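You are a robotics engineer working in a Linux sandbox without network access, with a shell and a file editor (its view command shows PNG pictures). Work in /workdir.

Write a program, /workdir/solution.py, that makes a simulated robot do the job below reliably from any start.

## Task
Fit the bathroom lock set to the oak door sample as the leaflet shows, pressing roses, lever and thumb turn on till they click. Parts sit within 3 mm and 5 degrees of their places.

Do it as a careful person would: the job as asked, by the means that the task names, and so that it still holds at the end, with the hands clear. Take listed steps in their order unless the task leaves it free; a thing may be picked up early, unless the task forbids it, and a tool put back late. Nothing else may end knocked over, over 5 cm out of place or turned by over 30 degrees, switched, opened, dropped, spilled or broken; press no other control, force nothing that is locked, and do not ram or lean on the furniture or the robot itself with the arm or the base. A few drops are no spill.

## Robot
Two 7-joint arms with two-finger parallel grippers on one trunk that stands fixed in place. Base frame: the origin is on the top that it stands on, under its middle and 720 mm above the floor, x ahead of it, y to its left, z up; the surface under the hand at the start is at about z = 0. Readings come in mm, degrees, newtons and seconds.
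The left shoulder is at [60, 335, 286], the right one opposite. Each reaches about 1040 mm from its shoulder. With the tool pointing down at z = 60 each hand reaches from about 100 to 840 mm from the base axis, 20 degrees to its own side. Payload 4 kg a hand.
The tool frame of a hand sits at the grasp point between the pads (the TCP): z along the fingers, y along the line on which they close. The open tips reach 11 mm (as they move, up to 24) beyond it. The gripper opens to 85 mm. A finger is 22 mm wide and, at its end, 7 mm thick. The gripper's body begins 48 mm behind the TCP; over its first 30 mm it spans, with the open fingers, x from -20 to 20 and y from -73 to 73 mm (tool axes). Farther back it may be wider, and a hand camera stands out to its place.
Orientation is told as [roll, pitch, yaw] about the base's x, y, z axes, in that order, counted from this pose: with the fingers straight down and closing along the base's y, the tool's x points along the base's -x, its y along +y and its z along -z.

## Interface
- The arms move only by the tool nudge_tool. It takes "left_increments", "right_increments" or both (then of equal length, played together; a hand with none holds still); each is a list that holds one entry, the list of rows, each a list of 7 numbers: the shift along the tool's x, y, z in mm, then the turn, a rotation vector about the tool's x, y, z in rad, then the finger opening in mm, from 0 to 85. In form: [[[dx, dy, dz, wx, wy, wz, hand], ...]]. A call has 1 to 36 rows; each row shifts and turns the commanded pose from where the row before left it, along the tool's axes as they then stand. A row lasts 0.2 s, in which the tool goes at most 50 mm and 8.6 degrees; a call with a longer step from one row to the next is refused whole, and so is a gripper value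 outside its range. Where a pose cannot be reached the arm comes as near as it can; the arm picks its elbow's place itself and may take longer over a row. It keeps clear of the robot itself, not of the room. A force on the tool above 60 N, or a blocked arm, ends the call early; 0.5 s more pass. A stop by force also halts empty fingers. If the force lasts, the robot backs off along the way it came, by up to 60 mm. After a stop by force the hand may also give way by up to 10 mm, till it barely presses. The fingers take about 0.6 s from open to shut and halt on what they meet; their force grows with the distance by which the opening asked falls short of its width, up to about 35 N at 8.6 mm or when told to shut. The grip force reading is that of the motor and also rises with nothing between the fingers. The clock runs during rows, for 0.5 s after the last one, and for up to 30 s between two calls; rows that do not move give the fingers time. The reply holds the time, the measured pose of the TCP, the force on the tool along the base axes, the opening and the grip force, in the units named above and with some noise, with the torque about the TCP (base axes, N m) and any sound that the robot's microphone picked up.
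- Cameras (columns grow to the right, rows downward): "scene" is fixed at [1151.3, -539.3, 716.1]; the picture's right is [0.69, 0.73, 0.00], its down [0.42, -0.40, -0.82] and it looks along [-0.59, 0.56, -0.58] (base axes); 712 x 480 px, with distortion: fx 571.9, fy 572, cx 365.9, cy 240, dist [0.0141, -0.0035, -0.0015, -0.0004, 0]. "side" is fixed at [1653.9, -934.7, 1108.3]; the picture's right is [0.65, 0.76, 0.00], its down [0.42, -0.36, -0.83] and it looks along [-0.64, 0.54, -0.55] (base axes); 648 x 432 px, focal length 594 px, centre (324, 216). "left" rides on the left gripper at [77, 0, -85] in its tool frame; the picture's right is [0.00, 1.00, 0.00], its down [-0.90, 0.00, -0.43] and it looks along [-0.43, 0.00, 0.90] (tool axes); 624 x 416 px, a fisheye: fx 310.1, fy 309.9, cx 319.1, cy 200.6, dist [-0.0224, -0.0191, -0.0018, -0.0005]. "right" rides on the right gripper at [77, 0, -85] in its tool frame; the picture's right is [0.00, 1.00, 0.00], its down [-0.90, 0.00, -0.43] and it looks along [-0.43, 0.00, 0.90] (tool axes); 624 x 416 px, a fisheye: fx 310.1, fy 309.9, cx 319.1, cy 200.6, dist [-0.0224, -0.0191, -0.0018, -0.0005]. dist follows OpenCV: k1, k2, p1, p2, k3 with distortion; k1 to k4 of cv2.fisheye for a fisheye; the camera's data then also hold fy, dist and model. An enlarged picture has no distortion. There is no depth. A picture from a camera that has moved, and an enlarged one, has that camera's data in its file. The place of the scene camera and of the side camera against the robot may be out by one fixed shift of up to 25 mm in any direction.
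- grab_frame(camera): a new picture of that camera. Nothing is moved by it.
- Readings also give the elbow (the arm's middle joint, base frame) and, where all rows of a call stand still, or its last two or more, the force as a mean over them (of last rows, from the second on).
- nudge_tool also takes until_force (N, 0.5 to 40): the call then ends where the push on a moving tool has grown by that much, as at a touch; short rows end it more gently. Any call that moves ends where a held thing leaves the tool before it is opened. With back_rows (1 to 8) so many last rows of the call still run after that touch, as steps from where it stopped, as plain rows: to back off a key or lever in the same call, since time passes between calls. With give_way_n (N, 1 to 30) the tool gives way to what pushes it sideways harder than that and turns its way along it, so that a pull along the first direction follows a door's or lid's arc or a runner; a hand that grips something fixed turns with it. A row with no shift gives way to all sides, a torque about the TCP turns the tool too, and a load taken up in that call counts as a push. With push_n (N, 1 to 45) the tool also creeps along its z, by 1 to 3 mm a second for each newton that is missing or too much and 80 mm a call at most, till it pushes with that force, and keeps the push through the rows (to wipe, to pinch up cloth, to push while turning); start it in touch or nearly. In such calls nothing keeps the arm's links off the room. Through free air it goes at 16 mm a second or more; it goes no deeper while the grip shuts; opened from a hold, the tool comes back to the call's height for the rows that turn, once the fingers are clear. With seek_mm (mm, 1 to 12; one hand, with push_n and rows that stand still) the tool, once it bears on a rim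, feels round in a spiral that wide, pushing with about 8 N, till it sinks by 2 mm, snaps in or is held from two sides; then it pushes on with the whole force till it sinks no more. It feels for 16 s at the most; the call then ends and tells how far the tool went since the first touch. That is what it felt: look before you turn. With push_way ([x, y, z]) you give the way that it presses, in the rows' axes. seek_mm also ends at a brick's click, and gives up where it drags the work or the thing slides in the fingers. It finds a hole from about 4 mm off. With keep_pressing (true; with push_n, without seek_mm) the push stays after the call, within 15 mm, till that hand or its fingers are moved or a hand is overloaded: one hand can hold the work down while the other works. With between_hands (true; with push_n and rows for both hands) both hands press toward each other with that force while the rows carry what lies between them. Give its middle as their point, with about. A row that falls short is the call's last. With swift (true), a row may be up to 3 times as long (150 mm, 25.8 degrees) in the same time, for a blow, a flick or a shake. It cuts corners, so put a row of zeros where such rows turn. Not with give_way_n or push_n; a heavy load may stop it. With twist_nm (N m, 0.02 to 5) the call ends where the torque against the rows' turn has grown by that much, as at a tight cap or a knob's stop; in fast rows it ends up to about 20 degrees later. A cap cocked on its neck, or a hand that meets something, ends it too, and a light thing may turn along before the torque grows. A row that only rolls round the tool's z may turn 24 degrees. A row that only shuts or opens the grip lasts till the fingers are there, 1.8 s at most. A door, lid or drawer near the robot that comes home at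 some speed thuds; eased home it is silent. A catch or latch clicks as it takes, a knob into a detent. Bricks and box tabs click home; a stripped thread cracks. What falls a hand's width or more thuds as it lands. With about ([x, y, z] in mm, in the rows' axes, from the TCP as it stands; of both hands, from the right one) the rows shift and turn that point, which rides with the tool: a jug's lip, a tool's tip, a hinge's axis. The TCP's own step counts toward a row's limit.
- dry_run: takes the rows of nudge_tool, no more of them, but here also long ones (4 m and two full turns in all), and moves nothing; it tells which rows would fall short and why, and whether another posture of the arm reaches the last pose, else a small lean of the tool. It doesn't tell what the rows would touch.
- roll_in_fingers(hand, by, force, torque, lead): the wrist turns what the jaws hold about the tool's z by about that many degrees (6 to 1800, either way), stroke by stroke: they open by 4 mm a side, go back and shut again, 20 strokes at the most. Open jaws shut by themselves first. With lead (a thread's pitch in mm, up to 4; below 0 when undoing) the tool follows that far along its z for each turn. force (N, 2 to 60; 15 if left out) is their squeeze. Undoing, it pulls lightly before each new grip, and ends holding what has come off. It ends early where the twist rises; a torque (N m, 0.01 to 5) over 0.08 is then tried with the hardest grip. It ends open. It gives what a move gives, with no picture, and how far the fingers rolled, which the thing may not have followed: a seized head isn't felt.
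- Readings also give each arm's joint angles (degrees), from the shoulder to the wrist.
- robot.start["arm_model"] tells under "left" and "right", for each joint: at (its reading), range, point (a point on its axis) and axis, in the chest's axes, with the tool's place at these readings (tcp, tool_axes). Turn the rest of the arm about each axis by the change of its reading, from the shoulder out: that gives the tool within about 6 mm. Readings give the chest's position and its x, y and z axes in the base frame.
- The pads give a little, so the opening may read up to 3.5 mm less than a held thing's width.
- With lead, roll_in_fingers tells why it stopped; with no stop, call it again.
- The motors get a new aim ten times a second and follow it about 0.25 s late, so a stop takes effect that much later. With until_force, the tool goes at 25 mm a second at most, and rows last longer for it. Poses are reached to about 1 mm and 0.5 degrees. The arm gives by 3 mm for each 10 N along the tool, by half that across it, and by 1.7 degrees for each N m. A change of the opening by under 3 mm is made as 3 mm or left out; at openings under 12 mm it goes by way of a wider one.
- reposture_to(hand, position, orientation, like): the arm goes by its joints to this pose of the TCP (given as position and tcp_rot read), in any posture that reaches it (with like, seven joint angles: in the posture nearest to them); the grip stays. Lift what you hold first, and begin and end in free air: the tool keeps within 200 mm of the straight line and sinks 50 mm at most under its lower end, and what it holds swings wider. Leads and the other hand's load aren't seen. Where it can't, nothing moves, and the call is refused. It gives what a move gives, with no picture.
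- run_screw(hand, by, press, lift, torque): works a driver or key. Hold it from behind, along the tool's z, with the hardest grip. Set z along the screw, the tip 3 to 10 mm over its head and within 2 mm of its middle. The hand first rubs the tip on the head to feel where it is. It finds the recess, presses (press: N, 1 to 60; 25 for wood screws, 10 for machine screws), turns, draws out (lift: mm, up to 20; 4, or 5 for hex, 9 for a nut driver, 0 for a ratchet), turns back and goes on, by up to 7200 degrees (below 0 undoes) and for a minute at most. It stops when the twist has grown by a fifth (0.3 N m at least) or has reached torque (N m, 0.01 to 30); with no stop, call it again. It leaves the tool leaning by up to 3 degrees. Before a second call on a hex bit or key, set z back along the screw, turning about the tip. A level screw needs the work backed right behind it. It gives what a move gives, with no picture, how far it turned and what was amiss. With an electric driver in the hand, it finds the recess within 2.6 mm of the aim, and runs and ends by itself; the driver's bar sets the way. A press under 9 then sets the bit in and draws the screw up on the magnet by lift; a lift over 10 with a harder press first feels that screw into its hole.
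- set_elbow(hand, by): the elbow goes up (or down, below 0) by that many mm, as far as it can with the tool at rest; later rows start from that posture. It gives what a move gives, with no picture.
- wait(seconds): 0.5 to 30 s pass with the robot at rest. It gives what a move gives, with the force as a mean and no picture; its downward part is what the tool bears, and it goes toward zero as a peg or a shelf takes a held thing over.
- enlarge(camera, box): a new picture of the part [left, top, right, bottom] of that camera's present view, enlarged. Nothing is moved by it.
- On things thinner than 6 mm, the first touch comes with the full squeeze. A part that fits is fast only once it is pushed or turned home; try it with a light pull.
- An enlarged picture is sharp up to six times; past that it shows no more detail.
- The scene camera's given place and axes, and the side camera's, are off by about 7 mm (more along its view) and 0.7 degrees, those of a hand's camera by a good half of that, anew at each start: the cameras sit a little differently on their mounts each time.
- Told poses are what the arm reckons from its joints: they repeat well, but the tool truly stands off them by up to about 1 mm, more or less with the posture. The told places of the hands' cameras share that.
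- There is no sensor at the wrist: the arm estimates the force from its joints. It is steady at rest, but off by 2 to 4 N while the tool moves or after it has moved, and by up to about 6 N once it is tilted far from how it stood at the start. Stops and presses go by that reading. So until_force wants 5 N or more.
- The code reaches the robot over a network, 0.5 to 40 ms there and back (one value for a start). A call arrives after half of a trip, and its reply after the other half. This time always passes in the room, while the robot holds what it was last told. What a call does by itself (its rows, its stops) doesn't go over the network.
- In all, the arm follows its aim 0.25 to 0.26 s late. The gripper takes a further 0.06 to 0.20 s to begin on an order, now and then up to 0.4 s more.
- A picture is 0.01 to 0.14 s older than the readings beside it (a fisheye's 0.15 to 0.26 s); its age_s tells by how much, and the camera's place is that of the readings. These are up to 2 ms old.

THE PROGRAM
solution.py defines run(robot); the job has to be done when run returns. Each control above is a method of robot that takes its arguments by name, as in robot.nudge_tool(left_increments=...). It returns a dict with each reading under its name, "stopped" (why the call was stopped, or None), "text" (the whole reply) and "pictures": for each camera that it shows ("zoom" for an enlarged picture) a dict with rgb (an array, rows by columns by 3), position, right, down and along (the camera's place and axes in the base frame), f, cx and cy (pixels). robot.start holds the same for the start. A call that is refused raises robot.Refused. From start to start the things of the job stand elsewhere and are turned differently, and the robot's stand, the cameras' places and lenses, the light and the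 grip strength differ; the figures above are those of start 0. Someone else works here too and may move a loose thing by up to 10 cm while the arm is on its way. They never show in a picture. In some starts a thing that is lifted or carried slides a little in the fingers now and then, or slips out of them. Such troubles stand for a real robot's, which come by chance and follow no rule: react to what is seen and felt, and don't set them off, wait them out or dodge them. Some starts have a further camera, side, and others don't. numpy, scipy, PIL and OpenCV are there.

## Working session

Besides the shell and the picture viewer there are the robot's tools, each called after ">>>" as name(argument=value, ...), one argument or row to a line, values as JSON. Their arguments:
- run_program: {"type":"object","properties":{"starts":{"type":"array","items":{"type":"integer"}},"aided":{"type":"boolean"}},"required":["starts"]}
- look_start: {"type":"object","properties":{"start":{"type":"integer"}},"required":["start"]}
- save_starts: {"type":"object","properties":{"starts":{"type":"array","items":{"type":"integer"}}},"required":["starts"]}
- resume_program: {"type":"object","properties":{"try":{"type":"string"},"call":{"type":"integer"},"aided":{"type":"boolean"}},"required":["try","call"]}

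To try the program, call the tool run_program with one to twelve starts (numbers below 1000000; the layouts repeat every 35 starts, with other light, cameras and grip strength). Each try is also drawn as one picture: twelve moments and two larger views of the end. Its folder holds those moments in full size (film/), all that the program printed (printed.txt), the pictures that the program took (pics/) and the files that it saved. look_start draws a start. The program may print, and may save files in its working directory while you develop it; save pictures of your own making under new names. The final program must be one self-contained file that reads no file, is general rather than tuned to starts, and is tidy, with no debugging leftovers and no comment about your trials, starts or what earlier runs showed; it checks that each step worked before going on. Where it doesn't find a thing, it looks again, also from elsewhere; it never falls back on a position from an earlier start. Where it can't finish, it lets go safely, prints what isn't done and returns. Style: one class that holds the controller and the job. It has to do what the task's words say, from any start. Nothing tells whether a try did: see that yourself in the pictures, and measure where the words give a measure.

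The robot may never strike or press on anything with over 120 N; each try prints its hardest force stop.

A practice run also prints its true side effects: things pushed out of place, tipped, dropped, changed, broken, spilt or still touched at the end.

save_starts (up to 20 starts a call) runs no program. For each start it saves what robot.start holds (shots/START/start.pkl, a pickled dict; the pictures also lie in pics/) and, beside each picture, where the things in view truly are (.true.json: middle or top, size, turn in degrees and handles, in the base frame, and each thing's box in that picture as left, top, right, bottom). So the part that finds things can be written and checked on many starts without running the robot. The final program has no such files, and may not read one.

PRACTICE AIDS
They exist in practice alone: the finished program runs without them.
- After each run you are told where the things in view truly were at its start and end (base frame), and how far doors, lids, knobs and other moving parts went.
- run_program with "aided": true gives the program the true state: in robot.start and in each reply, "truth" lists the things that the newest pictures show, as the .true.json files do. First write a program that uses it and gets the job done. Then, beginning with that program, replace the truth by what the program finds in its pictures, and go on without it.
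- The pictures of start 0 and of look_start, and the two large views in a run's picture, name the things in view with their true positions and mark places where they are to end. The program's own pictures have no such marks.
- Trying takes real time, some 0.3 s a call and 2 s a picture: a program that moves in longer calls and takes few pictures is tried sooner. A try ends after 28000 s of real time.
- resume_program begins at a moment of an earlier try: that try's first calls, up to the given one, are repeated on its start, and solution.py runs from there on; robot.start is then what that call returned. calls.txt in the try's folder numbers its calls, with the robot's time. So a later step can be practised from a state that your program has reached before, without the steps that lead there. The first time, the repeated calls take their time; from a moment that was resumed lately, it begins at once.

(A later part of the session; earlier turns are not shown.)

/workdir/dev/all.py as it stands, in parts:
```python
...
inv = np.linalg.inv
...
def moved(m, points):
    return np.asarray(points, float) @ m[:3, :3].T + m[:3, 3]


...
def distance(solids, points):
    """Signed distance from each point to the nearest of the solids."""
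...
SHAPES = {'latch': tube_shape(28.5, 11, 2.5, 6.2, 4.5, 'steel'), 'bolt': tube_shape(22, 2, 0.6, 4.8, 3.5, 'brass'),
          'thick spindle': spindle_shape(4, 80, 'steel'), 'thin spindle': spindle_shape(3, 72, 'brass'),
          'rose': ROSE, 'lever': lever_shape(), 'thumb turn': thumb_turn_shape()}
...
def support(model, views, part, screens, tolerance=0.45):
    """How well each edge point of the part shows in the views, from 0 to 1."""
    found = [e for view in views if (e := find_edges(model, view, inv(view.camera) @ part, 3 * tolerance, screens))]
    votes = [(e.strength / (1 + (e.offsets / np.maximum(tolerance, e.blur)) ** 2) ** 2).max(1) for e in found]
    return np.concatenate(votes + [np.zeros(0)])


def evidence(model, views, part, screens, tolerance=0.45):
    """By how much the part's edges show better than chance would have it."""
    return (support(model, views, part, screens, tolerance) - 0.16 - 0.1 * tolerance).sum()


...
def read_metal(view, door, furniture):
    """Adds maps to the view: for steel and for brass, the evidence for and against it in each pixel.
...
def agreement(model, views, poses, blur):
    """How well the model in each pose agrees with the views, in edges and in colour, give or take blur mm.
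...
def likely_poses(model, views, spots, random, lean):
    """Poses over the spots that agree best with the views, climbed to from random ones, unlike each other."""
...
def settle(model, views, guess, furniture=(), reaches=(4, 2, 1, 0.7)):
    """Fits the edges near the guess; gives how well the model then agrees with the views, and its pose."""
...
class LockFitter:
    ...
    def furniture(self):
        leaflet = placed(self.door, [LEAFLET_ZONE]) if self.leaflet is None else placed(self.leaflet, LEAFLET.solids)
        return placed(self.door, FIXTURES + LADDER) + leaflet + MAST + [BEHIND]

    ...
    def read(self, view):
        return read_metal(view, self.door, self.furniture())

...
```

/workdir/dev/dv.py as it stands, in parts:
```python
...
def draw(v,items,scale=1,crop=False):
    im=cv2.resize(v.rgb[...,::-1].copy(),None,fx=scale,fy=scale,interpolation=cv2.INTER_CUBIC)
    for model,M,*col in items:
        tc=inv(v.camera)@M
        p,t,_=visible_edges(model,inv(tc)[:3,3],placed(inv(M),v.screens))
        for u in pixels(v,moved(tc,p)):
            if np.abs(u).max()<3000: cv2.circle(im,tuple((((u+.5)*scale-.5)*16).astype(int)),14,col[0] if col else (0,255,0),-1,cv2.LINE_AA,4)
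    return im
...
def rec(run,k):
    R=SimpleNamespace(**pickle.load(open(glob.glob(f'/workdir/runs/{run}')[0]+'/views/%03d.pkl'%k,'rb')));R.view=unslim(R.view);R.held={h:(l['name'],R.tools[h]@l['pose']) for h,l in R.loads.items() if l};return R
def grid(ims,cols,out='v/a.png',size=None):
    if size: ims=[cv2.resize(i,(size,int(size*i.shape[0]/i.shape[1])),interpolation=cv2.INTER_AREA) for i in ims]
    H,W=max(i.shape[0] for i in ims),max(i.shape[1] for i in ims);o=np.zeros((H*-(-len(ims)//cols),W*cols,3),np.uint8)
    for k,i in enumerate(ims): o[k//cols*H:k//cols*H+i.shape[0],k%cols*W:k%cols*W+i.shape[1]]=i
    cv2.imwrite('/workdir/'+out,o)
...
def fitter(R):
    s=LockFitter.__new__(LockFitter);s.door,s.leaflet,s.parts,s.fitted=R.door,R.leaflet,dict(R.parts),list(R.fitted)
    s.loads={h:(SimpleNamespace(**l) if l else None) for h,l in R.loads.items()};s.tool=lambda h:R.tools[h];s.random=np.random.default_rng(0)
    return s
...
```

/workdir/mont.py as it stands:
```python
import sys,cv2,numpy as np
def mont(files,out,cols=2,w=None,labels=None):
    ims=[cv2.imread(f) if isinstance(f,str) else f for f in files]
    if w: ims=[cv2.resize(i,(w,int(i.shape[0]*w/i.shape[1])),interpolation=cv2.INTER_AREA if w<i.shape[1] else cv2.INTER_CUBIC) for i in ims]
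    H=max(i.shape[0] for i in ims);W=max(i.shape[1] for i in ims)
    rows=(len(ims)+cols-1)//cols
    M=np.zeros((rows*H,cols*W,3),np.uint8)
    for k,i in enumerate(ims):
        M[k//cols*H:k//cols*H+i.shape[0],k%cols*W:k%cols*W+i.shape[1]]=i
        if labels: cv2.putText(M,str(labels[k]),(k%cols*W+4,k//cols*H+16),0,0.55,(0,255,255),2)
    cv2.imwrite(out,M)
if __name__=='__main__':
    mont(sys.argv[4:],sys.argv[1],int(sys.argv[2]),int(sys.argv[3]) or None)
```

View /workdir/v/a.png

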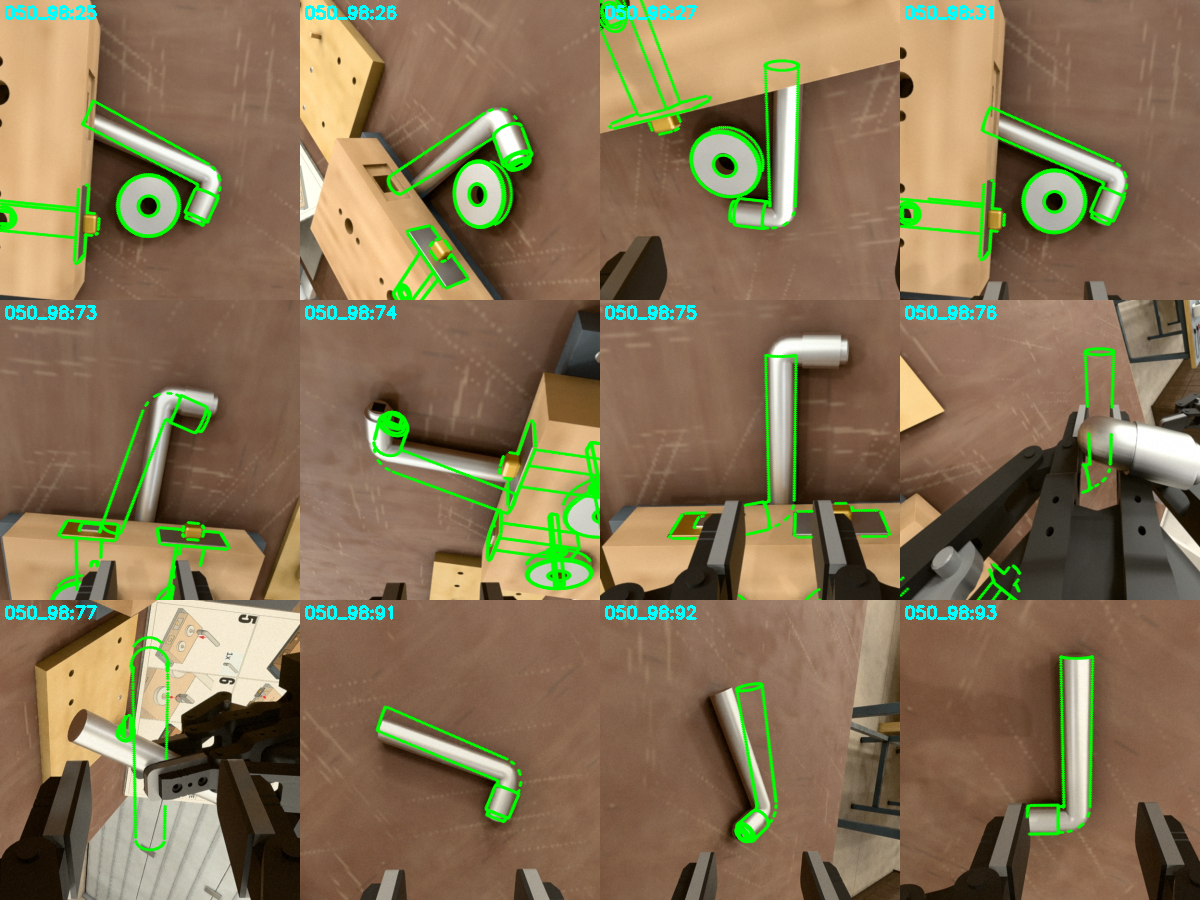

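```bash
cd /workdir; cat src/40_parts.py
```

```text
# ---------------------------------------------------------------- finding the loose parts

SURE, LUG_DARKNESS = 0.47, 0.25


def worktop_grid():
    return ground(*((c - h, c + h) for c, h in zip(WORKTOP.frame[:2, 3], WORKTOP.half)), 0, 3)


def floor_at(door, points):
    """The height of what a part lies on there, the low boards aside."""
    return DOOR_TOP * (distance(DOOR.solids, moved(inv(door), points) * (1, 1, 0) + 40 * Z) < 0)


def read_metal(view, door, furniture):
    """Adds maps to the view: for steel and for brass, the evidence for and against it in each pixel.
    Pixels whose background is not plain table or board count neither way."""
    size = view.rgb.shape[1::-1]
    coarse = (size[0] // 5, size[1] // 5)
    uv = (np.dstack(np.meshgrid(*map(np.arange, coarse))) + 0.5) * size / coarse - 0.5
    eye, sights = view.camera[:3, 3], rays(view, uv.reshape(-1, 2)) @ view.camera[:3, :3].T
    spots, above = (eye + sights * (eye[2] - z) / np.maximum(-sights[:, 2:], 1e-3) for z in (6, DOOR_TOP + 9))
    on_door = floor_at(door, above) > 0
    spots[on_door] = above[on_door]
    local = moved(inv(door), spots)
    known = (distance([WORKTOP], local) < -10) | on_door
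    large = [s for s in furniture if s.half.min() > 10.5 or s.half.max() > 150] + view.screens
    known[known] = ~hidden(large, spots[known], eye, -8)
    to_board = distance(BOARDS, local - 3 * Z)
    near_board = (to_board < 16) | on_door | hidden(RACKS, local, moved(inv(door), eye))
    _, red, yellow = np.moveaxis(log_colours(view), 2, 0)

    def usual(image, where, otherwise):
        values = cv2.resize(image, coarse, interpolation=cv2.INTER_AREA).ravel()[known & where]
        return np.median(values) if len(values) > 60 else otherwise

    def spread_out(values, operation):
        return cv2.resize(operation(np.float32(values).reshape(coarse[::-1]), np.ones((3, 3))), size)

    warmth = min(usual(red + yellow, ~near_board, 0.38), usual(red + yellow, to_board < -2, 0.38))
    table = usual(yellow, ~near_board, 0.15)
    board = usual(yellow, to_board < -2, table + 0.3)
    lit = ramp(view.rgb.max(2), 40, 70)
    steel = ramp(warmth - red - yellow, 0.08, 0.21) * lit
    brass = ramp(yellow - spread_out(np.where(near_board, board, table), cv2.dilate), 0.13, 0.3) * lit
    weight = spread_out(known, cv2.erode)[..., None]
    view.metal = {name: np.uint8(255 * np.dstack([m, 1 - m]) * weight) for name, m in (('steel', steel), ('brass', brass))}
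    return view


def edge_distances(view):
    """For eight directions, each pixel's distance (in quarters) from a faint and from a clear edge that runs that way."""
    if 'edges' not in view.blurs:
        image = smoothed(view, 0.5)
        dx, dy = (cv2.Sobel(image, -1, *d) / (0.5 + image[..., :1] / 240) for d in ((1, 0), (0, 1)))
        strongest = (dx ** 2 + dy ** 2).argmax(2)[..., None]
        dx, dy = (np.take_along_axis(d, strongest, 2)[..., 0] for d in (dx, dy))
        heading = np.arctan2(dx, -dy) * 8 / np.pi
        found = [cv2.Canny(np.int16(dx), np.int16(dy), 0.7 * level, level, L2gradient=True) > 0 for level in (22, 70)]
        view.blurs['edges'] = np.array([np.dstack([
            cv2.convertScaleAbs(np.minimum(cv2.distanceTransform(np.uint8(~(edges & along)), cv2.DIST_L2, 3), 64), alpha=4)
            for edges in found]) for along in (np.abs((heading - k + 4) % 8 - 4) < 1.1 for k in range(8))])
    return view.blurs['edges']


def metal_spots(views, door, colour):
    """Patches of the worktop where the views agree on seeing that metal, the clearest first."""
    grid = moved(door, worktop_grid())
    grid[..., 2] = floor_at(door, grid)
    best = np.zeros(grid.shape[:2], np.float32)
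    for height in (12, 20, 30):
        seen = np.zeros(grid.shape[:2] + (2,), np.float32)
        for view in views:
            uv = project(view, grid + height * Z)
            seen += sample(view.metal[colour], uv) / 255 * within(view, uv)[..., None]
        best = np.maximum(best, cv2.GaussianBlur(seen[..., 0] / (seen.sum(2) + 0.3), (0, 0), 1.5))
    count, labels = cv2.connectedComponents(np.uint8(best > 0.3))
    blobs = sorted((labels == k for k in range(1, count)), key=lambda blob: -best[blob].sum())
    return [grid[blob] for blob in blobs if blob.sum() >= 8]


def unseen(spots, views):
    """Those of the spots that no view shows against a plain background."""
    for view in views:
        uv = project(view, spots)
        spots = spots[~within(view, uv) | (sample(view.metal['steel'], uv[None])[0].sum(1) < 128)] if len(spots) else spots
    return spots


def aspects(model):
    """What shows of the model from all round: edge points, their tangents, face points, their normals."""
    if not hasattr(model, 'aspects'):
        k = np.arange(200) + 0.5
        sights = np.c_[np.cos(2.4 * k), np.sin(2.4 * k), 0 * k] * np.sqrt(1 - (1 - k / 100) ** 2)[:, None] + (1 - k / 100)[:, None] * Z
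        tables, areas = [], []
        for sight in sights:
            p, t, _ = visible_edges(model, model.middle + 300 * sight)
            flat = model.points @ frame(0 * Z, sight, X + 0.37 * Y)[:3, :3]
            order = np.argsort(-flat[:, 2] - 2 * model.normals @ sight)
            shown = order[np.unique(np.floor(flat[order, :2] / 3.5) @ (1, 1000), return_index=True)[1]]
            edge, face = (np.linspace(0, n - 1, 90).astype(int) for n in (len(p), len(shown)))
            tables.append([p[edge], t[edge], model.points[shown[face]], model.normals[shown[face]]])
            areas.append(len(shown))
        model.aspects = sights, np.float32(tables), np.array(areas) / max(areas)
    return model.aspects


def agreement(model, views, poses, blur):
    """How well the model in each pose agrees with the views, in edges and in colour, give or take blur mm.
    Sides that lack the colour count little against it, since they mirror the table."""
    if len(poses) > 500:
        return np.concatenate([agreement(model, views, some, blur) for some in np.array_split(poses, len(poses) // 400 + 1)])
    sights, tables, areas = aspects(model)
    middles, total = moved_by_each(poses, model.middle), np.zeros(len(poses))
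    for view in views:
        to_eye = view.camera[:3, 3] - middles
        aspect = ((to_eye[:, None] @ poses[:, :3, :3])[:, 0] @ sights.T).argmax(1)
        scale = view.f / norm(to_eye.mean(0))
        to_camera = np.float32(inv(view.camera) @ poses)
        turned = (tables[aspect].reshape(len(poses), -1, 3) @ to_camera[:, :3, :3].swapaxes(1, 2)).reshape(len(poses), 4, -1, 3)
        edge, face = (turned[:, i] + to_camera[:, None, :3, 3] for i in (0, 2))
        uv, ahead, inner = (np.float32(view.centre) + np.float32(view.f) * p[..., :2] / p[..., 2:] for p in (edge, edge + turned[:, 1], face))
        heading = np.rint(np.arctan2(ahead[..., 1] - uv[..., 1], ahead[..., 0] - uv[..., 0]) * 8 / np.pi).astype(int) % 8
        column, row = (np.clip(uv[..., i] + 0.5, 0, view.rgb.shape[1 - i] - 1).astype(int) for i in (0, 1))
        misses = np.float32(edge_distances(view)[heading, row, column]) / (4 * max(blur * scale, 1.2))
        key = model.colour, round(blur * scale / 2 + 0.5)
        if key not in view.blurs:
            view.blurs[key] = cv2.GaussianBlur(view.metal[model.colour], (0, 0), key[1])
        seen = cv2.remap(view.blurs[key], inner, None, cv2.INTER_LINEAR) / np.float32(255)
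        upward = np.clip(0.25 + turned[:, 3] @ np.float32(view.camera[2, :3]), 0.1, 1)
        total += (1 / (1 + misses ** 2)).mean((1, 2)) + 0.6 * areas[aspect] * (seen[..., 0] - upward * seen[..., 1]).mean(1)
    lowest = (poses[:, 2, :3] @ model.points[::5].T).min(1) + poses[:, 2, 3]
    return total / len(views) - 0.01 * np.maximum(np.minimum(np.abs(lowest - 9), np.abs(lowest - 9 - DOOR_TOP)) - 10, 0)


def moved_by_each(poses, point):
    return poses[:, :3, :3] @ point + poses[:, :3, 3]


def likely_poses(model, views, spots, random, lean):
    """Poses over the spots that agree best with the views, climbed to from random ones, unlike each other."""
    count = 4000
    upward = random.uniform(np.cos(np.radians(lean)), 1, count)
    angles = np.c_[random.uniform(0, 2 * np.pi, count), np.arccos(upward), random.uniform(0, 2 * np.pi, count)]
    turns = Rotation.from_euler('ZYZ', angles).as_matrix()
    middles = (spots[random.integers(len(spots), size=count)] + spots[random.integers(len(spots), size=count)]) / 2
    middles[:, 2] += random.uniform(0, 14, count) - ((model.points[::7] - model.middle) @ turns[:, 2].T).min(0)

    def as_poses():
        poses = np.tile(np.eye(4), (len(turns), 1, 1))
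        poses[:, :3, :3], poses[:, :3, 3] = turns, middles - turns @ model.middle
        return poses

    best = np.argsort(-agreement(model, views, as_poses(), 6))
    for keep, blur, step in ((300, 5, 5), (200, 4, 4), (150, 3, 3), (120, 2.5, 2.5), (100, 2, 2), (80, 1.5, 1.5), (60, 1.2, 1), (40, 1, 0.7)):
        turns, middles = np.repeat(turns[best[:keep]], 12, 0), np.repeat(middles[best[:keep]], 12, 0)
        noise = random.normal(0, step, (keep, 12, 6)) * (random.random((keep, 12, 6)) < 0.5)
        noise[:, 0] = 0
        noise = noise.reshape(-1, 6)
        turns = turns @ Rotation.from_rotvec(noise[:, 3:] / model.arms).as_matrix()
        middles = middles + noise[:, :3] * (1, 1, 0.6)
        toppled = turns[:, 2, 2] < np.cos(np.radians(min(lean + 10, 180)))
        scores = (agreement(model, views, as_poses(), blur) - toppled).reshape(keep, 12)
        best = (np.arange(keep) * 12 + scores.argmax(1))[np.argsort(-scores.max(1))]
    found = []
    for m in as_poses()[best]:
        if all(unlike(model, m, other) > 2.5 for other in found):
            found.append(m)
    return found


def unlike(model, a, b):
    """How far the model's surface in one pose stands out of the model in the other."""
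    return float(np.percentile(distance(model.solids, moved(inv(a) @ b, model.points[::5])), 97))


def onto_lugs(views, rose):
    """The rose's pose turned so that its lugs lie on the darkest two spots of its underside, and how dark these are."""
    angles = np.radians(np.arange(0, 360, 2))
    rings = np.array([np.c_[r * np.cos(angles), r * np.sin(angles), z + 0 * angles] for r in (18, 19, 20) for z in (-1, -2.5, -4)])
    facing = [view for view in views if moved(inv(rose), view.camera[:3, 3])[2] < -60]
    shades = [np.log(sample(view.rgb, project(view, moved(rose, rings))).max(2) + 8.0).mean(0) for view in facing]
    dark = np.mean([np.median(shade) - shade for shade in shades] or [0 * angles], 0)
    dark = np.mean([np.roll(dark, k) for k in range(-2, 3)], 0).reshape(2, -1)
    pairs = (dark.min(0) + dark.mean(0)) / 2
    return rose @ turn(Z, 2 * pairs.argmax()), pairs.max()


def true_side(views, rose):
    """A lying rose is upside down if its lugs show."""
    over = shift(z=9) @ turn(X, 180)
    upright = rose if rose[2, 2] > 0 else rose @ over
    flipped, dark = onto_lugs(views, upright @ over)
    return flipped if dark > LUG_DARKNESS else upright


def settle(model, views, guess, furniture=(), reaches=(4, 2, 1, 0.7)):
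    """Fits the edges near the guess; gives how well the model then agrees with the views, and its pose."""
    m, match = fit_pose(model, views, guess, (5, 5, 5, 10, 10, 10), reaches, furniture)
    if model.way is Y and m[2, 2] < 0:
        m = m @ turn(Y, 180)
    if model is ROSE:
        m, match = fit_pose(model, views, true_side(views, m), (2, 2, 2, 3, 3, 0.1), reaches[1:], furniture)
    in_view = min(1, len(support(model, views, m, furniture)) / (0.25 * len(model.edges)))
    return (match * in_view + agreement(model, views, m[None], 0.8)[0]) / 2, m


def bedded(model, m, supports):
    """The pose raised or lowered a little, so that the part rests on what is under it."""
    gap = distance(supports, moved(m, model.points[model.normals @ m[2, :3] < -0.5])).min()
    return shift(z=-gap) @ m if abs(gap) < 3.5 else m


def search(model, views, spots, random, furniture, lean=None, tries=6):
    guesses = likely_poses(model, views, spots, random, lean or model.lean)
    return max((settle(model, views, m, furniture) for m in guesses[:tries]), key=rating)


def standing(model, views, door, others, furniture):
    """The best score and pose for a spindle on end, in a hole or not. It then mirrors the table, so its outline has to tell."""
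    feet = worktop_grid().reshape(-1, 3)
    for solid in sorted(FIXTURES, key=lambda s: s.frame[2, 3] + s.half[2]):
        feet[distance([solid], feet * (1, 1, 0) + solid.frame[2, 3] * Z) < 0, 2] = solid.frame[2, 3] + solid.half[2]
    for hole in (*SPINDLE_RACK.values(), *(SEATS[name] for name in SPINDLE_RACK)):
        feet[norm(feet[:, :2] - hole[:2, 3], axis=1) < 7, 2] = hole[2, 3]
    poses = np.tile(door, (len(feet), 1, 1))
    poses[:, :3, 3] = moved(door, feet)
    poses = poses[distance(others, carried(poses, [15 * Z, 60 * Z])).min(1) > 12]
    total, count = np.zeros((2, len(poses)))
    for view in views:
        uv = project(view, carried(poses, [20 * Z, model.length * Z]))
        seen = within(view, uv).all(1)
        column, row = uv[seen].astype(int).T
        seen[seen] = (view.metal[model.colour][row, column].sum(2) > 128).all(0)
        if seen.any():
            total[seen] += agreement(model, [view], poses[seen], 2)
            count += seen
    scores, found = total / (count + 0.3), []
    for _ in range(8):
        guess = poses[scores.argmax()]
        scores[norm((poses - guess)[:, :2, 3], axis=1) < 12] = 0
        facing = clearest(views, moved(guess, 30 * Z), door) or views
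        for angle in (0, 30, 60):
            m, match = fit_pose(model, views, guess @ turn(Z, angle), (3, 3, 1, 0.7, 0.7, 12), (4, 2, 1, 0.7), furniture)
            found.append(((match + agreement(model, facing, m[None], 0.8)[0]) / 2, m))
    return max(found, key=rating)


def clearest(views, point, door, count=3):
    """The views that show the surroundings of the point best."""
    ring, worth, body = point + 25 * np.array([X, -X, Y, -Y, 0 * Z]), [], placed(door, DOOR.solids)
    ring = np.r_[ring[distance(body, ring) > 8], [point]]
    for view in views:
        uv, eye = project(view, ring), view.camera[:3, 3]
        seen = sample(view.metal['steel'], uv[None])[0].sum(1) / 255 * within(view, uv, 20) * ~hidden(body, ring, eye)
        worth.append(seen.mean() ** 2 * min(1.3, view.f / norm(point - eye)))
    return [views[k] for k in np.argsort(worth)[::-1][:count] if worth[k] > max(0.12, 0.35 * max(worth))]


def solids_of(parts):
    return [s for name, m in parts.items() for s in placed(m, shape_of(name).solids)]


def unclaimed(patch, parts):
    return patch[np.min([distance(solids_of(parts), patch + z * Z) for z in (10, 25, 45)], 0) > 10]


def twin_of(name, m, parts):
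    """Whether that pose is just another part of the same shape over again."""
    return any(n != name and shape_of(n) is shape_of(name) and apart(m, other)[0] < 20 for n, other in parts.items())


def identify(names, known, views, door, furniture, random, tumbled):
    """Poses for the named parts. Distinctive shapes go first; each takes the patches that it explains."""
    patches = {colour: metal_spots(views, door, colour) for colour in ('steel', 'brass')}
    found, tried = dict(known), {}
    for name in sorted(names, key=lambda n: (n in SPINDLE_RACK, n == 'thumb turn', n == 'lever', n == 'latch')):
        model, best = shape_of(name), (SURE, None)
        for k, patch in enumerate(patches[model.colour]):
            patch = unclaimed(patch, found)
            seen_by = clearest(views, patch.mean(0) + 15 * Z, door) if len(patch) > len(model.points) / 18 else None
            if not seen_by:
                continue
            key = id(model), k, len(patch)
            if key not in tried:
                leans = {model.lean, 180 if tumbled else model.lean}
                score, m = max((search(model, seen_by, patch, random, furniture, lean, 4) for lean in leans), key=rating)
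                covered = np.min([distance(placed(m, model.solids), patch + z * Z) for z in (10, 25)], 0) < 12
                tried[key] = score - 0.15 * (1 - covered.mean()), m
            points = moved(tried[key][1], model.points)
            overlap = max((distance(solids_of(found), points) < 1).mean(), (distance(furniture, points) < -1.5).mean())
            if overlap < 0.25 and not twin_of(name, tried[key][1], found):
                best = max(best, tried[key], key=rating)
        if best[1] is not None:
            found[name] = best[1]
    return found
```

```bash
cd /workdir; cat src/20_models.py src/30_vision.py
```

```text
# ---------------------------------------------------------------- the things, measured in mm
# Door axes: origin on the table under the middle of the mortised edge, y into the door.

DOOR_TOP, MORTISE_Z, BACKSET = 66.0, 44.0, 57.0
LATCH_X, BOLT_X, LUG_X = -45.0, 40.0, 19.0
HALF_TURN = [np.eye(4), turn(Z, 180)]
FIRM = (20, 30, 40, 48)


def shape(solids, edges, **more):
    points = skin(solids, 3.0 if max(s.half.max() for s in solids) < 80 else 12.0)
    middle = (points[:, :3].min(0) + points[:, :3].max(0)) / 2
    arms = np.sqrt(points[:, :3].var(0).sum() - points[:, :3].var(0))
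    return SimpleNamespace(solids=solids, edges=np.concatenate(edges), points=points[:, :3], normals=points[:, 3:],
                           middle=middle, arms=arms, radius=norm(points[:, :3] - middle, axis=1).max(), **more)


def door_shape():
    body = box((-100, 100), (0, 130), (22, DOOR_TOP))
    edges = [edges_of(body, 3)]
    for x, recess in ((LATCH_X, 29.3), (BOLT_X, 22.8)):
        edges += [circle(np.array([x + dx, BACKSET, DOOR_TOP]), Z, r, step=1)
                  for dx, r in ((0, 7.7), (LUG_X, 3.05), (-LUG_X, 3.05))]
        edges.append(rectangle(np.array([x, 0, MORTISE_Z]), recess * X, 13.25 * Z, 3))
    return shape([body], edges)


def tube_shape(plate, tongue, tongue_fillet, ring, square, colour):
    """Latch or bolt: origin in the middle of the faceplate's front, y along the body."""
    solids = [box((-10, 10), (3, 73), (-8, 8)), box((-plate, plate), (0, 3), (-12.5, 12.5), 0.8),
              box((-8, 8), (-tongue, 1), (-5.5, 5.5), tongue_fillet)]
    edges = [edges_of(s, 1.2) for s in solids]
    for up in (1, -1):
        follower = np.array([0, BACKSET, 8.0 * up])
        edges += [circle(follower, up * Z, 8.15, step=0.8), circle(follower, up * Z, ring, step=1.2),
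                  rectangle(follower, up * square * X, square * Y, 1.0)]
    return shape(solids, edges, colour=colour, lean=25, way=Y, depth=73, nose=73 * Y, symmetries=[np.eye(4)],
                 pushed=(24, (0, -11, -6), (10, 18)))


def spindle_shape(half, length, colour):
    """Origin in the middle of the lower end."""
    bar = box((-half, half), (-half, half), (0, length))
    symmetries = [flip @ turn(Z, a) for flip in (np.eye(4), shift(z=length) @ turn(X, 180)) for a in range(0, 360, 90)]
    coarse, fine = (edges_of(bar._replace(half=bar.half - (0.1, 0.1, 0.3)), step) for step in (0.9, 0.4))
    edges = [coarse[np.abs(coarse[:, 5]) > 0.5], fine[np.abs(fine[:, 5]) < 0.5]]
    return shape([bar], edges, colour=colour, lean=180, way=-Z, depth=54, nose=0 * Z, symmetries=symmetries,
                 length=length, pushed=(0, (0, 0, length), (12,)))


def rose_shape():
    """Origin in the middle of the underside, the two lugs along x."""
    disc = rod((0, 0, 0), (0, 0, 8), 26)
    lugs = [rod((x, 0, -length), (x, 0, 0), r) for x in (-LUG_X, LUG_X) for length, r in ((7.5, 2.9), (9, 2))]
    lug_edges = [edge for x in (-LUG_X, LUG_X) for edge in (
        line((x, 0, -7.5), (x, 0, 0), 0 * Z, 0 * Z, 2.9, 0.4), circle(x * X, -Z, 2.9, step=0.7), circle(x * X - 9 * Z, -Z, 2, step=0.6))]
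    faces = [circle(9 * Z, Z, 25, step=1.2), circle(9 * Z, Z, 8.45, step=0.8), circle(0 * Z, -Z, 8.45, step=0.8)]
    rose = shape([disc] + lugs, [edges_of(disc, 1.5)] + faces, colour='steel', lean=30, way=-Z, depth=28, nose=0 * Z,
                 symmetries=HALF_TURN, pushed=(28, (0, 0, 9), FIRM))
    solid = norm(rose.points[:, :2], axis=1) > 8.5
    rose.points, rose.normals = rose.points[solid], rose.normals[solid]
    rose.lugs = SimpleNamespace(solids=rose.solids, edges=np.concatenate(lug_edges), middle=0 * Z)
    return rose


def socket_parts(square, hub_radius, hub_top):
    solids = [rod((0, 0, 1), (0, 0, 5), 8), rod((0, 0, 5), (0, 0, hub_top), hub_radius)]
    edges = [edges_of(s, 1.0) for s in solids]
    return solids, edges + [circle(0 * Z, -Z, 7.1, step=1.0), rectangle(0 * Z, square * Y, square * X, 0.5)]


def lever_shape():
    """Origin in the mouth of the socket, the grip along y."""
    solids, edges = socket_parts(4.35, 10.5, 27)
    bend = [(0, 10 - 10 * np.cos(a), 30.5 + 10 * np.sin(a)) for a in np.radians([0, 30, 60, 90])]
    spine = [(0, 0, 27)] + bend + [(0, 115.5, 40.5)]
    for a, b in zip(spine, spine[1:]):
        solids.append(rod(a, b, 9.5))
        edges.append(line(a, b, 0 * Z, 0 * Z, 9.5, 0.7))
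    return shape(solids, edges + [circle(np.array(spine[-1]), Y, 9.5, True, 1.0)], colour='steel', lean=180,
                 way=-Z, depth=22, nose=0 * Z, symmetries=[np.eye(4)], pushed=(0, (0, -4.5, 49.6), FIRM))


def thumb_turn_shape():
    """Origin in the mouth of the socket, the wing along y."""
    solids, edges = socket_parts(3.4, 11.5, 18)
    wing = box((-4.5, 4.5), (-18, 18), (16, 33), 3)
    return shape(solids + [wing], edges + [edges_of(wing, 0.6)], colour='steel', lean=180,
                 way=-Z, depth=14, nose=0 * Z, symmetries=HALF_TURN, pushed=(0, (0, 0, 33), FIRM))


def leaflet_shape():
    """The stand is a tent; its printed side faces -y."""
    foot, ridge, back = np.array([0, -96.0, 0]), np.array([0, 38.0, 265]), np.array([0, 96.0, 0])
    sheets = [Solid(frame((a + b) / 2, b - a, X), np.array([1, 210, norm(b - a) / 2]), 0.0, False)
              for a, b in ((foot, ridge), (back, ridge))]
    sheets += [box((-210, 210), (-96 + 0.5 * z, 125 - 0.3 * z), (0, z)) for z in (60, 120, 180)]
    return shape(sheets, [rectangle((foot + ridge) / 2 + 1.2 * Z, 210 * X, (ridge - foot) / 2, 4)])


DOOR, LEAFLET, ROSE = door_shape(), leaflet_shape(), rose_shape()
BOARDS = [box((-355, -155), (-30, 95), (0, 6)), box((155, 355), (-50, 105), (0, 14))]
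PLINTH = box((-125, 125), (10, 130), (0, 22))
RACKS = BOARDS + [box((-340, -310), (-15, 81), (6, 26)), box((-274, -260), (0, 60), (6, 14)),
                  box((-194, -180), (0, 60), (6, 14)), box((318, 342), (66, 82), (14, 45)),
                  box((262, 268), (-18, -12), (14, 26)), box((326, 334), (-24, -16), (14, 26))]
FIXTURES = DOOR.solids + [PLINTH] + RACKS
STATION = shape(DOOR.solids + BOARDS + [PLINTH], [DOOR.edges] + [edges_of(s, 6) for s in BOARDS + [PLINTH]])
LADDER = [box((-300, 300), (376, 824), (-700, 200)), box((-258, 258), (376, 392), (180, 324))] + [
    Solid(frame((281 * k, 600, 175), (-0.28 * k, 0, 1), Y), np.array([depth, width, 930]), 0.0, False)
    for k in (1, -1) for depth, width in ((29, 222), (44, 195))]
WORKTOP = box((-600, 600), (-430, 370), (-50, 50))
TABLE = box((-2000, 2000), (-2000, 2000), (-100, 0))
APRON = box((-60, 55), (-70, 0), (0, 50))
LEAFLET_ZONE = box((40, 600), (105, 380), (0, 270))
SHAPES = {'latch': tube_shape(28.5, 11, 2.5, 6.2, 4.5, 'steel'), 'bolt': tube_shape(22, 2, 0.6, 4.8, 3.5, 'brass'),
          'thick spindle': spindle_shape(4, 80, 'steel'), 'thin spindle': spindle_shape(3, 72, 'brass'),
          'rose': ROSE, 'lever': lever_shape(), 'thumb turn': thumb_turn_shape()}
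SPINDLE_RACK = {'thick spindle': shift(-325, 65, 6), 'thin spindle': shift(-325, 0, 6)}
SEATS = {'latch': shift(LATCH_X, 0, MORTISE_Z), 'bolt': shift(BOLT_X, 0, MORTISE_Z),
         'thick spindle': shift(LATCH_X, BACKSET, 12), 'thin spindle': shift(BOLT_X, BACKSET, 12),
         'first rose': shift(LATCH_X, BACKSET, DOOR_TOP), 'second rose': shift(BOLT_X, BACKSET, DOOR_TOP),
         'lever': shift(LATCH_X, BACKSET, 70), 'thumb turn': shift(BOLT_X, BACKSET, 70)}
TUBES = ('latch', 'bolt')
THROUGH = {'thick spindle': 'latch', 'thin spindle': 'bolt'}
CLICKING = {'first rose': 'thick spindle', 'second rose': 'thin spindle', 'lever': 'thick spindle', 'thumb turn': 'thin spindle'}


def shape_of(name):
    return SHAPES['rose' if name.endswith('rose') else name]


# The robot: its mast and arm columns in the base frame, a hand in the tool frame.

DOWN = np.diag([-1.0, 1.0, -1.0, 1.0])
MAST = [rod((0, 0, 0), (0, 0, 50), 47), box((-100, 68), (-30, 30), (45, 128)), rod((5, 0, 100), (-200, 0, 900), 20)]
SPINE_RADII = np.array([48.0] * 7 + [39.0] * 4)
OPEN = 85.0


def tip_reach(gap):
    """How far the fingertips stand beyond the grasp point."""
    return np.sqrt(57.5 ** 2 - (gap / 2 - 5.7) ** 2) - 33.1


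@lru_cache
def fingers(gap):
    tip, solids = tip_reach(gap), []
    for k in (1, -1):
        def span(a, b):
            return sorted((k * (gap / 2 + a), k * (gap / 2 + b)))
        solids += [box((-11, 11), span(0, 7.5), (tip - 38, tip)), box((-9, 9), span(7, 14), (tip - 40, tip - 6)),
                   box((-19, 19), span(2, 16), (tip - 52, tip - 37)),
                   rod((0, k * (gap / 2 + 21), tip - 47), (0, k * (53 + gap / 11), -62 - 0.3 * gap), 12)]
        solids += [rod((x, k * (gap / 2 + 8), tip - 44), (x, k * 13, -77), 7) for x in (-12, 12)]
    return solids


PALM = [box((-20, 20), (-42, 42), (-98, -62)), rod((0, 0, -95), (0, 0, -200), 39), box((62, 92), (-13, 13), (-110, -79)),
        box((35, 65), (-8, 8), (-118, -96)), box((-53, -26), (-18, 18), (-118, -78)), box((30, 74), (-46, 46), (-162, -126))]


@lru_cache
def hand_balls(gap):
    return balls(fingers(gap) + PALM, 27)


@lru_cache
def hand_skin(gap):
    """Points on a hand: fine on the fingers' ends, coarser farther back."""
    fine, coarse = skin(fingers(gap), 4)[:, :3], skin(fingers(gap) + PALM, 13)[:, :3]
    return np.concatenate([fine[fine[:, 2] > tip_reach(gap) - 26], coarse[coarse[:, 2] <= tip_reach(gap) - 26]])


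# ---------------------------------------------------------------- pictures

def as_view(picture, camera):
    """A picture with the pose of its camera (x right, y down, z along)."""
    lens = picture['dist'] if picture.get('model') == 'fisheye' else None
    return SimpleNamespace(rgb=picture['rgb'], camera=camera, f=float(picture['f']), lens=lens, blurs={},
                           centre=np.array([picture['cx'], picture['cy']], float), screens=[], slack=0.4)


def told_camera(picture):
    return frame(picture['position'], picture['along'], picture['down'])


def pixels(view, points):
    """Pixels of points that are given in the camera's axes."""
    if view.lens is None:
        return view.centre + view.f * points[..., :2] / np.maximum(points[..., 2:], 1e-3)
    angle = np.minimum(np.arccos(unit(points)[..., 2:]), 1.4)
    return view.centre + view.f * unit(points[..., :2]) * angle * np.polyval([*view.lens[::-1], 1], angle ** 2)


def project(view, points):
    return pixels(view, moved(inv(view.camera), points))


def rays(view, uv):
    return np.concatenate([(uv - view.centre) / view.f, np.ones_like(uv[..., :1])], -1)


def within(view, uv, margin=2):
    return ((uv > margin) & (uv < np.array(view.rgb.shape[1::-1]) - 1 - margin)).all(-1)


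def sample(image, uv):
    flat = uv.reshape(-1, uv.shape[-2], 2).astype(np.float32)
    values = cv2.remap(image, flat, None, cv2.INTER_LINEAR, borderMode=cv2.BORDER_REPLICATE)
    return values.reshape(uv.shape[:-1] + image.shape[2:])


def smoothed(view, level):
    """Brightness and two colour differences, smoothed for steps of 2 ** level pixels."""
    mix = np.array([[0.33, 0.34, 0.33], [1.2, -1.2, 0.0], [0.0, 0.9, -0.9]], np.float32)
    return cv2.GaussianBlur(cv2.transform(view.rgb.astype(np.float32), mix), (0, 0), 0.7 * 2 ** level)


def find_edges(model, view, to_camera, reach, screens=()):
    """Looks across each visible edge, reach mm to either side, for the step in the picture."""
    screens = placed(inv(to_camera) @ inv(view.camera), [*view.screens, *screens])
    p, t, index = visible_edges(model, inv(to_camera)[:3, 3], screens)
    c = moved(to_camera, p)
    uv = pixels(view, c)
    keep = within(view, uv, 5) & (c[:, 2] > 20)
    if keep.sum() < 4:
        return None
    p, t, c, uv = p[keep], t[keep], c[keep], uv[keep]
    along = unit(pixels(view, c + 0.1 * t @ to_camera[:3, :3].T) - uv)
    across = along[:, ::-1] * [1, -1]
    span = max(reach * view.f / np.median(c[:, 2]), 2.5)
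    level = int(np.clip(np.round(np.log2(span / 9)), 0, 3))
    step = 0.5 * 2 ** level
    count = int(span / step) + 3
    offsets = step * np.arange(-count, count + 1)
    grid = uv[:, None] + offsets[:, None] * across[:, None]
    if level not in view.blurs:
        view.blurs[level] = smoothed(view, level)
    middle, before, after = (sample(view.blurs[level], grid + k * 4 * step * along[:, None]) for k in (0, -1, 1))
    profile = (middle + before + after) / 3
    slope = norm(profile[:, 4:] - profile[:, :-4], axis=2)
    oblique = norm(after - before, axis=2)[:, 2:-2]
    slope = np.maximum(slope - 0.3 * oblique, 0) / (0.5 + profile[:, 2:-2, 0] / 240)
    a, b, d = slope[:, :-2], slope[:, 1:-1], slope[:, 2:]
    peak = (b >= a) & (b > d) & (b > 3)
    at = offsets[3:-3] + step * (a - d) / (2 * np.minimum(a - 2 * b + d, -1e-6)) * peak
    strength = np.where(peak, b / (b + 14), 0)
    planes = unit(np.cross(rays(view, uv), rays(view, uv + along)))
    slide = -(planes[:, :2] * across).sum(1) * c[:, 2] / view.f
    blur = np.maximum(np.minimum(0.06 * model.edges[index[keep], 12:], 0.6), 0.9 * np.median(c[:, 2]) / view.f)
    return SimpleNamespace(points=p, planes=planes, offsets=at * slide[:, None], strength=strength, blur=blur)


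def fit(model, views, place, spread, reaches=(3, 1.5, 0.8), screens=()):
    """Finds the numbers x, expected within the spread, for which the model's edges best match
    the views. place(x, view) gives the model's pose in the view's camera. Each view may also
    be off by its slack. Returns x, followed by each view's shift, and how well the edges matched (0 to 1)."""
    count = len(spread)
    prior = np.r_[spread, [v.slack for v in views for _ in 'xy']] ** -2.0
    x = np.zeros(len(prior))

    def posed(x, k):
        return shift(*x[count + 2 * k:count + 2 * k + 2]) @ place(x[:count], views[k])

    match = 0.0
    for reach in reaches:
        last = [(k, e) for k, v in enumerate(views) if (e := find_edges(model, v, posed(x, k), reach, screens))]
        for width in reach * np.array([0.8, 0.55, 0.4, 0.3, 0.22]):
            normal, gradient, hits = np.diag(prior), prior * x, []
            for k, e in last:
                m = posed(x, k)
                rows = (e.planes[:, :, None] * np.c_[e.points, np.ones(len(e.points))][:, None]).reshape(-1, 12)
                misses = (rows @ m[:3].ravel())[:, None] + e.offsets
                soft = np.maximum(width, e.blur)
                votes = e.strength / (1 + (misses / soft) ** 2) ** 2
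                best = votes.argmax(1)[:, None]
                miss, vote = (np.take_along_axis(a, best, 1)[:, 0] for a in (misses, votes))
                columns = np.r_[:count, count + 2 * k, count + 2 * k + 1]
                steps = 1e-3 * np.eye(len(x))[columns]
                jacobian = rows @ np.array([(posed(x + s, k) - m)[:3].ravel() / 1e-3 for s in steps]).T
                weighted = jacobian.T * vote / (1.5 * soft[:, 0]) ** 2
                normal[np.ix_(columns, columns)] += weighted @ jacobian
                gradient[columns] += weighted @ miss
                hits.append(vote)
            x -= np.linalg.solve(normal, gradient)
            match = float(np.concatenate(hits).mean()) if hits else 0.0
    return x, match


def shifted(views, shifts):
    """The views with the shifts that a fit has found for them."""
    return [SimpleNamespace(**{**vars(v), 'camera': v.camera @ shift(-x, -y)}) for v, (x, y) in zip(views, shifts.reshape(-1, 2))]


def fit_pose(model, views, guess, spread=(5, 5, 5, 8, 8, 8), reaches=(3, 1.5, 0.8), screens=()):
    """The model's pose near the guess; the spread is along its own axes, about its middle."""
    middle = pose(model.middle)
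    before, after = guess @ middle, inv(middle)
    x, match = fit(model, views, lambda x, v: inv(v.camera) @ before @ twist(x) @ after, spread, reaches, screens)
    return before @ twist(x) @ after, match


def support(model, views, part, screens, tolerance=0.45):
    """How well each edge point of the part shows in the views, from 0 to 1."""
    found = [e for view in views if (e := find_edges(model, view, inv(view.camera) @ part, 3 * tolerance, screens))]
    votes = [(e.strength / (1 + (e.offsets / np.maximum(tolerance, e.blur)) ** 2) ** 2).max(1) for e in found]
    return np.concatenate(votes + [np.zeros(0)])


def evidence(model, views, part, screens, tolerance=0.45):
    """By how much the part's edges show better than chance would have it."""
    return (support(model, views, part, screens, tolerance) - 0.16 - 0.1 * tolerance).sum()
```

```bash
cd /workdir; export OMP_NUM_THREADS=1 OPENBLAS_NUM_THREADS=1; cat > dev/t60.py <<'E'
exec(open('/workdir/dev/dv.py').read())
ims=[]
for run,a,b,c in (('050_start98',25,26,27),('050_start98',73,74,75)):
    Rs=[rec(run,k) for k in (a,b)];s=fitter(Rs[0]);furn=s.furniture()
    views=[read_metal(R.view,s.door,furn) for R in Rs]
    model=SHAPES['lever'];guess=s.parts['lever'];after=rec(run,c).parts['lever']
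    def say(t,sc,m):
        p=moved(inv(s.door)@m,model.points)
        print(t,'%.2f'%sc,'socket',moved(inv(s.door)@m,0*Z).round(),'tip',moved(inv(s.door)@m,np.array([0,115,40.5])).round(),'low %.1f'%p[:,2].min(),'overlap %.2f'%(distance(furn,moved(m,model.points))<-1.5).mean(),'sup %d/%d'%(support(model,views,m,furn).sum(),len(support(model,views,m,furn))),'agr %.2f'%agreement(model,views,m[None],.8)[0], 'ev %.0f'%evidence(model,views,m,furn))
    say('guess',0,guess);say('after',0,after)
    say('settle',*settle(model,views,guess,furn))
    middle=moved(guess,model.middle)
    for rep in range(2):
        spots=middle*(1,1,0)+s.random.normal(0,(12,12,0),(50,3))
        gs=likely_poses(model,views,spots,s.random,180);print(len(gs))
        for m in gs[:8]: say(' s',*settle(model,views,m,furn))
    ims+=[draw(v,[(model,after)]) for v in views]
grid(ims,4,size=330)
E
python3 dev/t60.py
```

```text
guess 0.00 socket [-41. -88.  14.] tip [37.  3. 34.] low -1.7 overlap 0.04 sup 147/788 agr 0.60 ev -14
after 0.00 socket [-40. -88.  13.] tip [32.  8. 30.] low 1.4 overlap 0.05 sup 184/743 agr 0.72 ev 32
settle 0.50 socket [-40. -88.  11.] tip [34.  6. 34.] low -0.3 overlap 0.05 sup 226/762 agr 0.72 ev 70
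40
 s 0.69 socket [-40. -88.  11.] tip [33. 10.  9.] low -0.0 overlap 0.01 sup 348/754 agr 0.94 ev 194
 s 0.55 socket [-41. -90.  14.] tip [32.  8.  5.] low -4.1 overlap 0.00 sup 155/766 agr 0.76 ev -2
 s 0.69 socket [-40. -88.  11.] tip [33. 10.  9.] low -0.1 overlap 0.01 sup 348/755 agr 0.94 ev 193
 s 0.55 socket [-40. -88.  12.] tip [32.  8. 33.] low 0.1 overlap 0.06 sup 255/747 agr 0.78 ev 103
 s 0.60 socket [-41. -88.  12.] tip [30. 11. 15.] low 0.1 overlap 0.02 sup 275/746 agr 0.85 ev 122
 s 0.56 socket [-40. -88.  12.] tip [32.  9. 27.] low 0.1 overlap 0.04 sup 259/744 agr 0.80 ev 107
 s 0.42 socket [-41. -89.  12.] tip [25.  3. 57.] low 0.2 overlap 0.04 sup 166/791 agr 0.64 ev 4
 s 0.48 socket [-40. -88.  12.] tip [29. 11. 28.] low 1.9 overlap 0.05 sup 191/740 agr 0.72 ev 40
39
 s 0.54 socket [-40. -88.  11.] tip [32.  7. 33.] low -0.0 overlap 0.05 sup 254/747 agr 0.77 ev 101
 s 0.61 socket [-41. -88.  12.] tip [30. 11. 15.] low 0.1 overlap 0.02 sup 282/747 agr 0.86 ev 129
 s 0.49 socket [-40. -88.  12.] tip [34.  3. 47.] low -0.2 overlap 0.03 sup 233/796 agr 0.71 ev 70
 s 0.41 socket [-43. -87.   9.] tip [33.  9. 19.] low -0.7 overlap 0.02 sup 142/730 agr 0.64 ev -7
 s 0.39 socket [-39. -91.  19.] tip [32.  8. 30.] low -2.1 overlap 0.05 sup 163/921 agr 0.62 ev -26
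 s 0.40 socket [-31. -87.  36.] tip [33. 14. 11.] low 1.3 overlap 0.04 sup 146/908 agr 0.57 ev -40
 s 0.41 socket [-42. -87.   8.] tip [27.  7. 45.] low -1.2 overlap 0.05 sup 131/599 agr 0.61 ev 9
 s 0.40 socket [-42. -90.  14.] tip [ 18. -13.  87.] low 0.6 overlap 0.00 sup 166/877 agr 0.61 ev -13
guess 0.00 socket [-46. -89.  15.] tip [24. 11. 17.] low 3.0 overlap 0.03 sup 41/742 agr 0.09 ev -111
after 0.00 socket [32. 13. 26.] tip [ -11. -100.    9.] low -0.4 overlap 0.29 sup 176/356 agr 0.62 ev 103
settle 0.06 socket [-47. -90.  15.] tip [24.  9. 14.] low 4.3 overlap 0.01 sup 57/753 agr 0.06 ev -96
39
 s 0.56 socket [-54. -99.  15.] tip [-4. 12.  8.] low -1.3 overlap 0.03 sup 247/749 agr 0.80 ev 94
 s 0.56 socket [32. 13. 26.] tip [ -11. -100.    9.] low -0.4 overlap 0.29 sup 177/355 agr 0.61 ev 105
 s 0.55 socket [-55. -99.  15.] tip [-5. 12.  8.] low -1.1 overlap 0.03 sup 239/749 agr 0.79 ev 86
 s 0.55 socket [36. 16. 12.] tip [-11. -96.   9.] low -0.4 overlap 0.30 sup 175/341 agr 0.64 ev 106
 s 0.44 socket [-45. -95.  31.] tip [-5. 18.  9.] low -0.2 overlap 0.05 sup 212/915 agr 0.65 ev 25
 s 0.37 socket [-55. -99.  17.] tip [-1.  9.  1.] low -8.4 overlap 0.00 sup 143/776 agr 0.58 ev -16
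 s 0.53 socket [23. 12. 38.] tip [ -11. -102.    9.] low -0.4 overlap 0.30 sup 178/358 agr 0.56 ev 105
 s 0.41 socket [23. 10. 38.] tip [ -14. -103.   11.] low 2.0 overlap 0.27 sup 111/374 agr 0.53 ev 35
40
 s 0.60 socket [ -52. -101.   11.] tip [-8. 13. 12.] low -0.4 overlap 0.03 sup 232/744 agr 0.84 ev 80
 s 0.68 socket [ -52. -101.   12.] tip [-5. 12.  9.] low -0.3 overlap 0.03 sup 318/750 agr 0.90 ev 165
 s 0.49 socket [-51. -98.  23.] tip [-5. 14.  8.] low -1.0 overlap 0.03 sup 206/774 agr 0.72 ev 48
 s 0.37 socket [-44.   3.  36.] tip [ -12. -111.    9.] low -0.1 overlap 0.13 sup 122/624 agr 0.55 ev -6
 s 0.44 socket [-49.  14.  21.] tip [ -13. -103.   11.] low 1.9 overlap 0.25 sup 110/373 agr 0.58 ev 34
 s 0.40 socket [-49. -97.  29.] tip [ 0. 12.  3.] low -6.1 overlap 0.02 sup 186/895 agr 0.60 ev 3
 s 0.43 socket [-43. -98.  38.] tip [-4. 14.  8.] low -1.2 overlap 0.03 sup 181/841 agr 0.66 ev 9
 s 0.38 socket [ -52. -100.   12.] tip [-8.  6. 53.] low 0.9 overlap 0.05 sup 145/754 agr 0.56 ev -9
```

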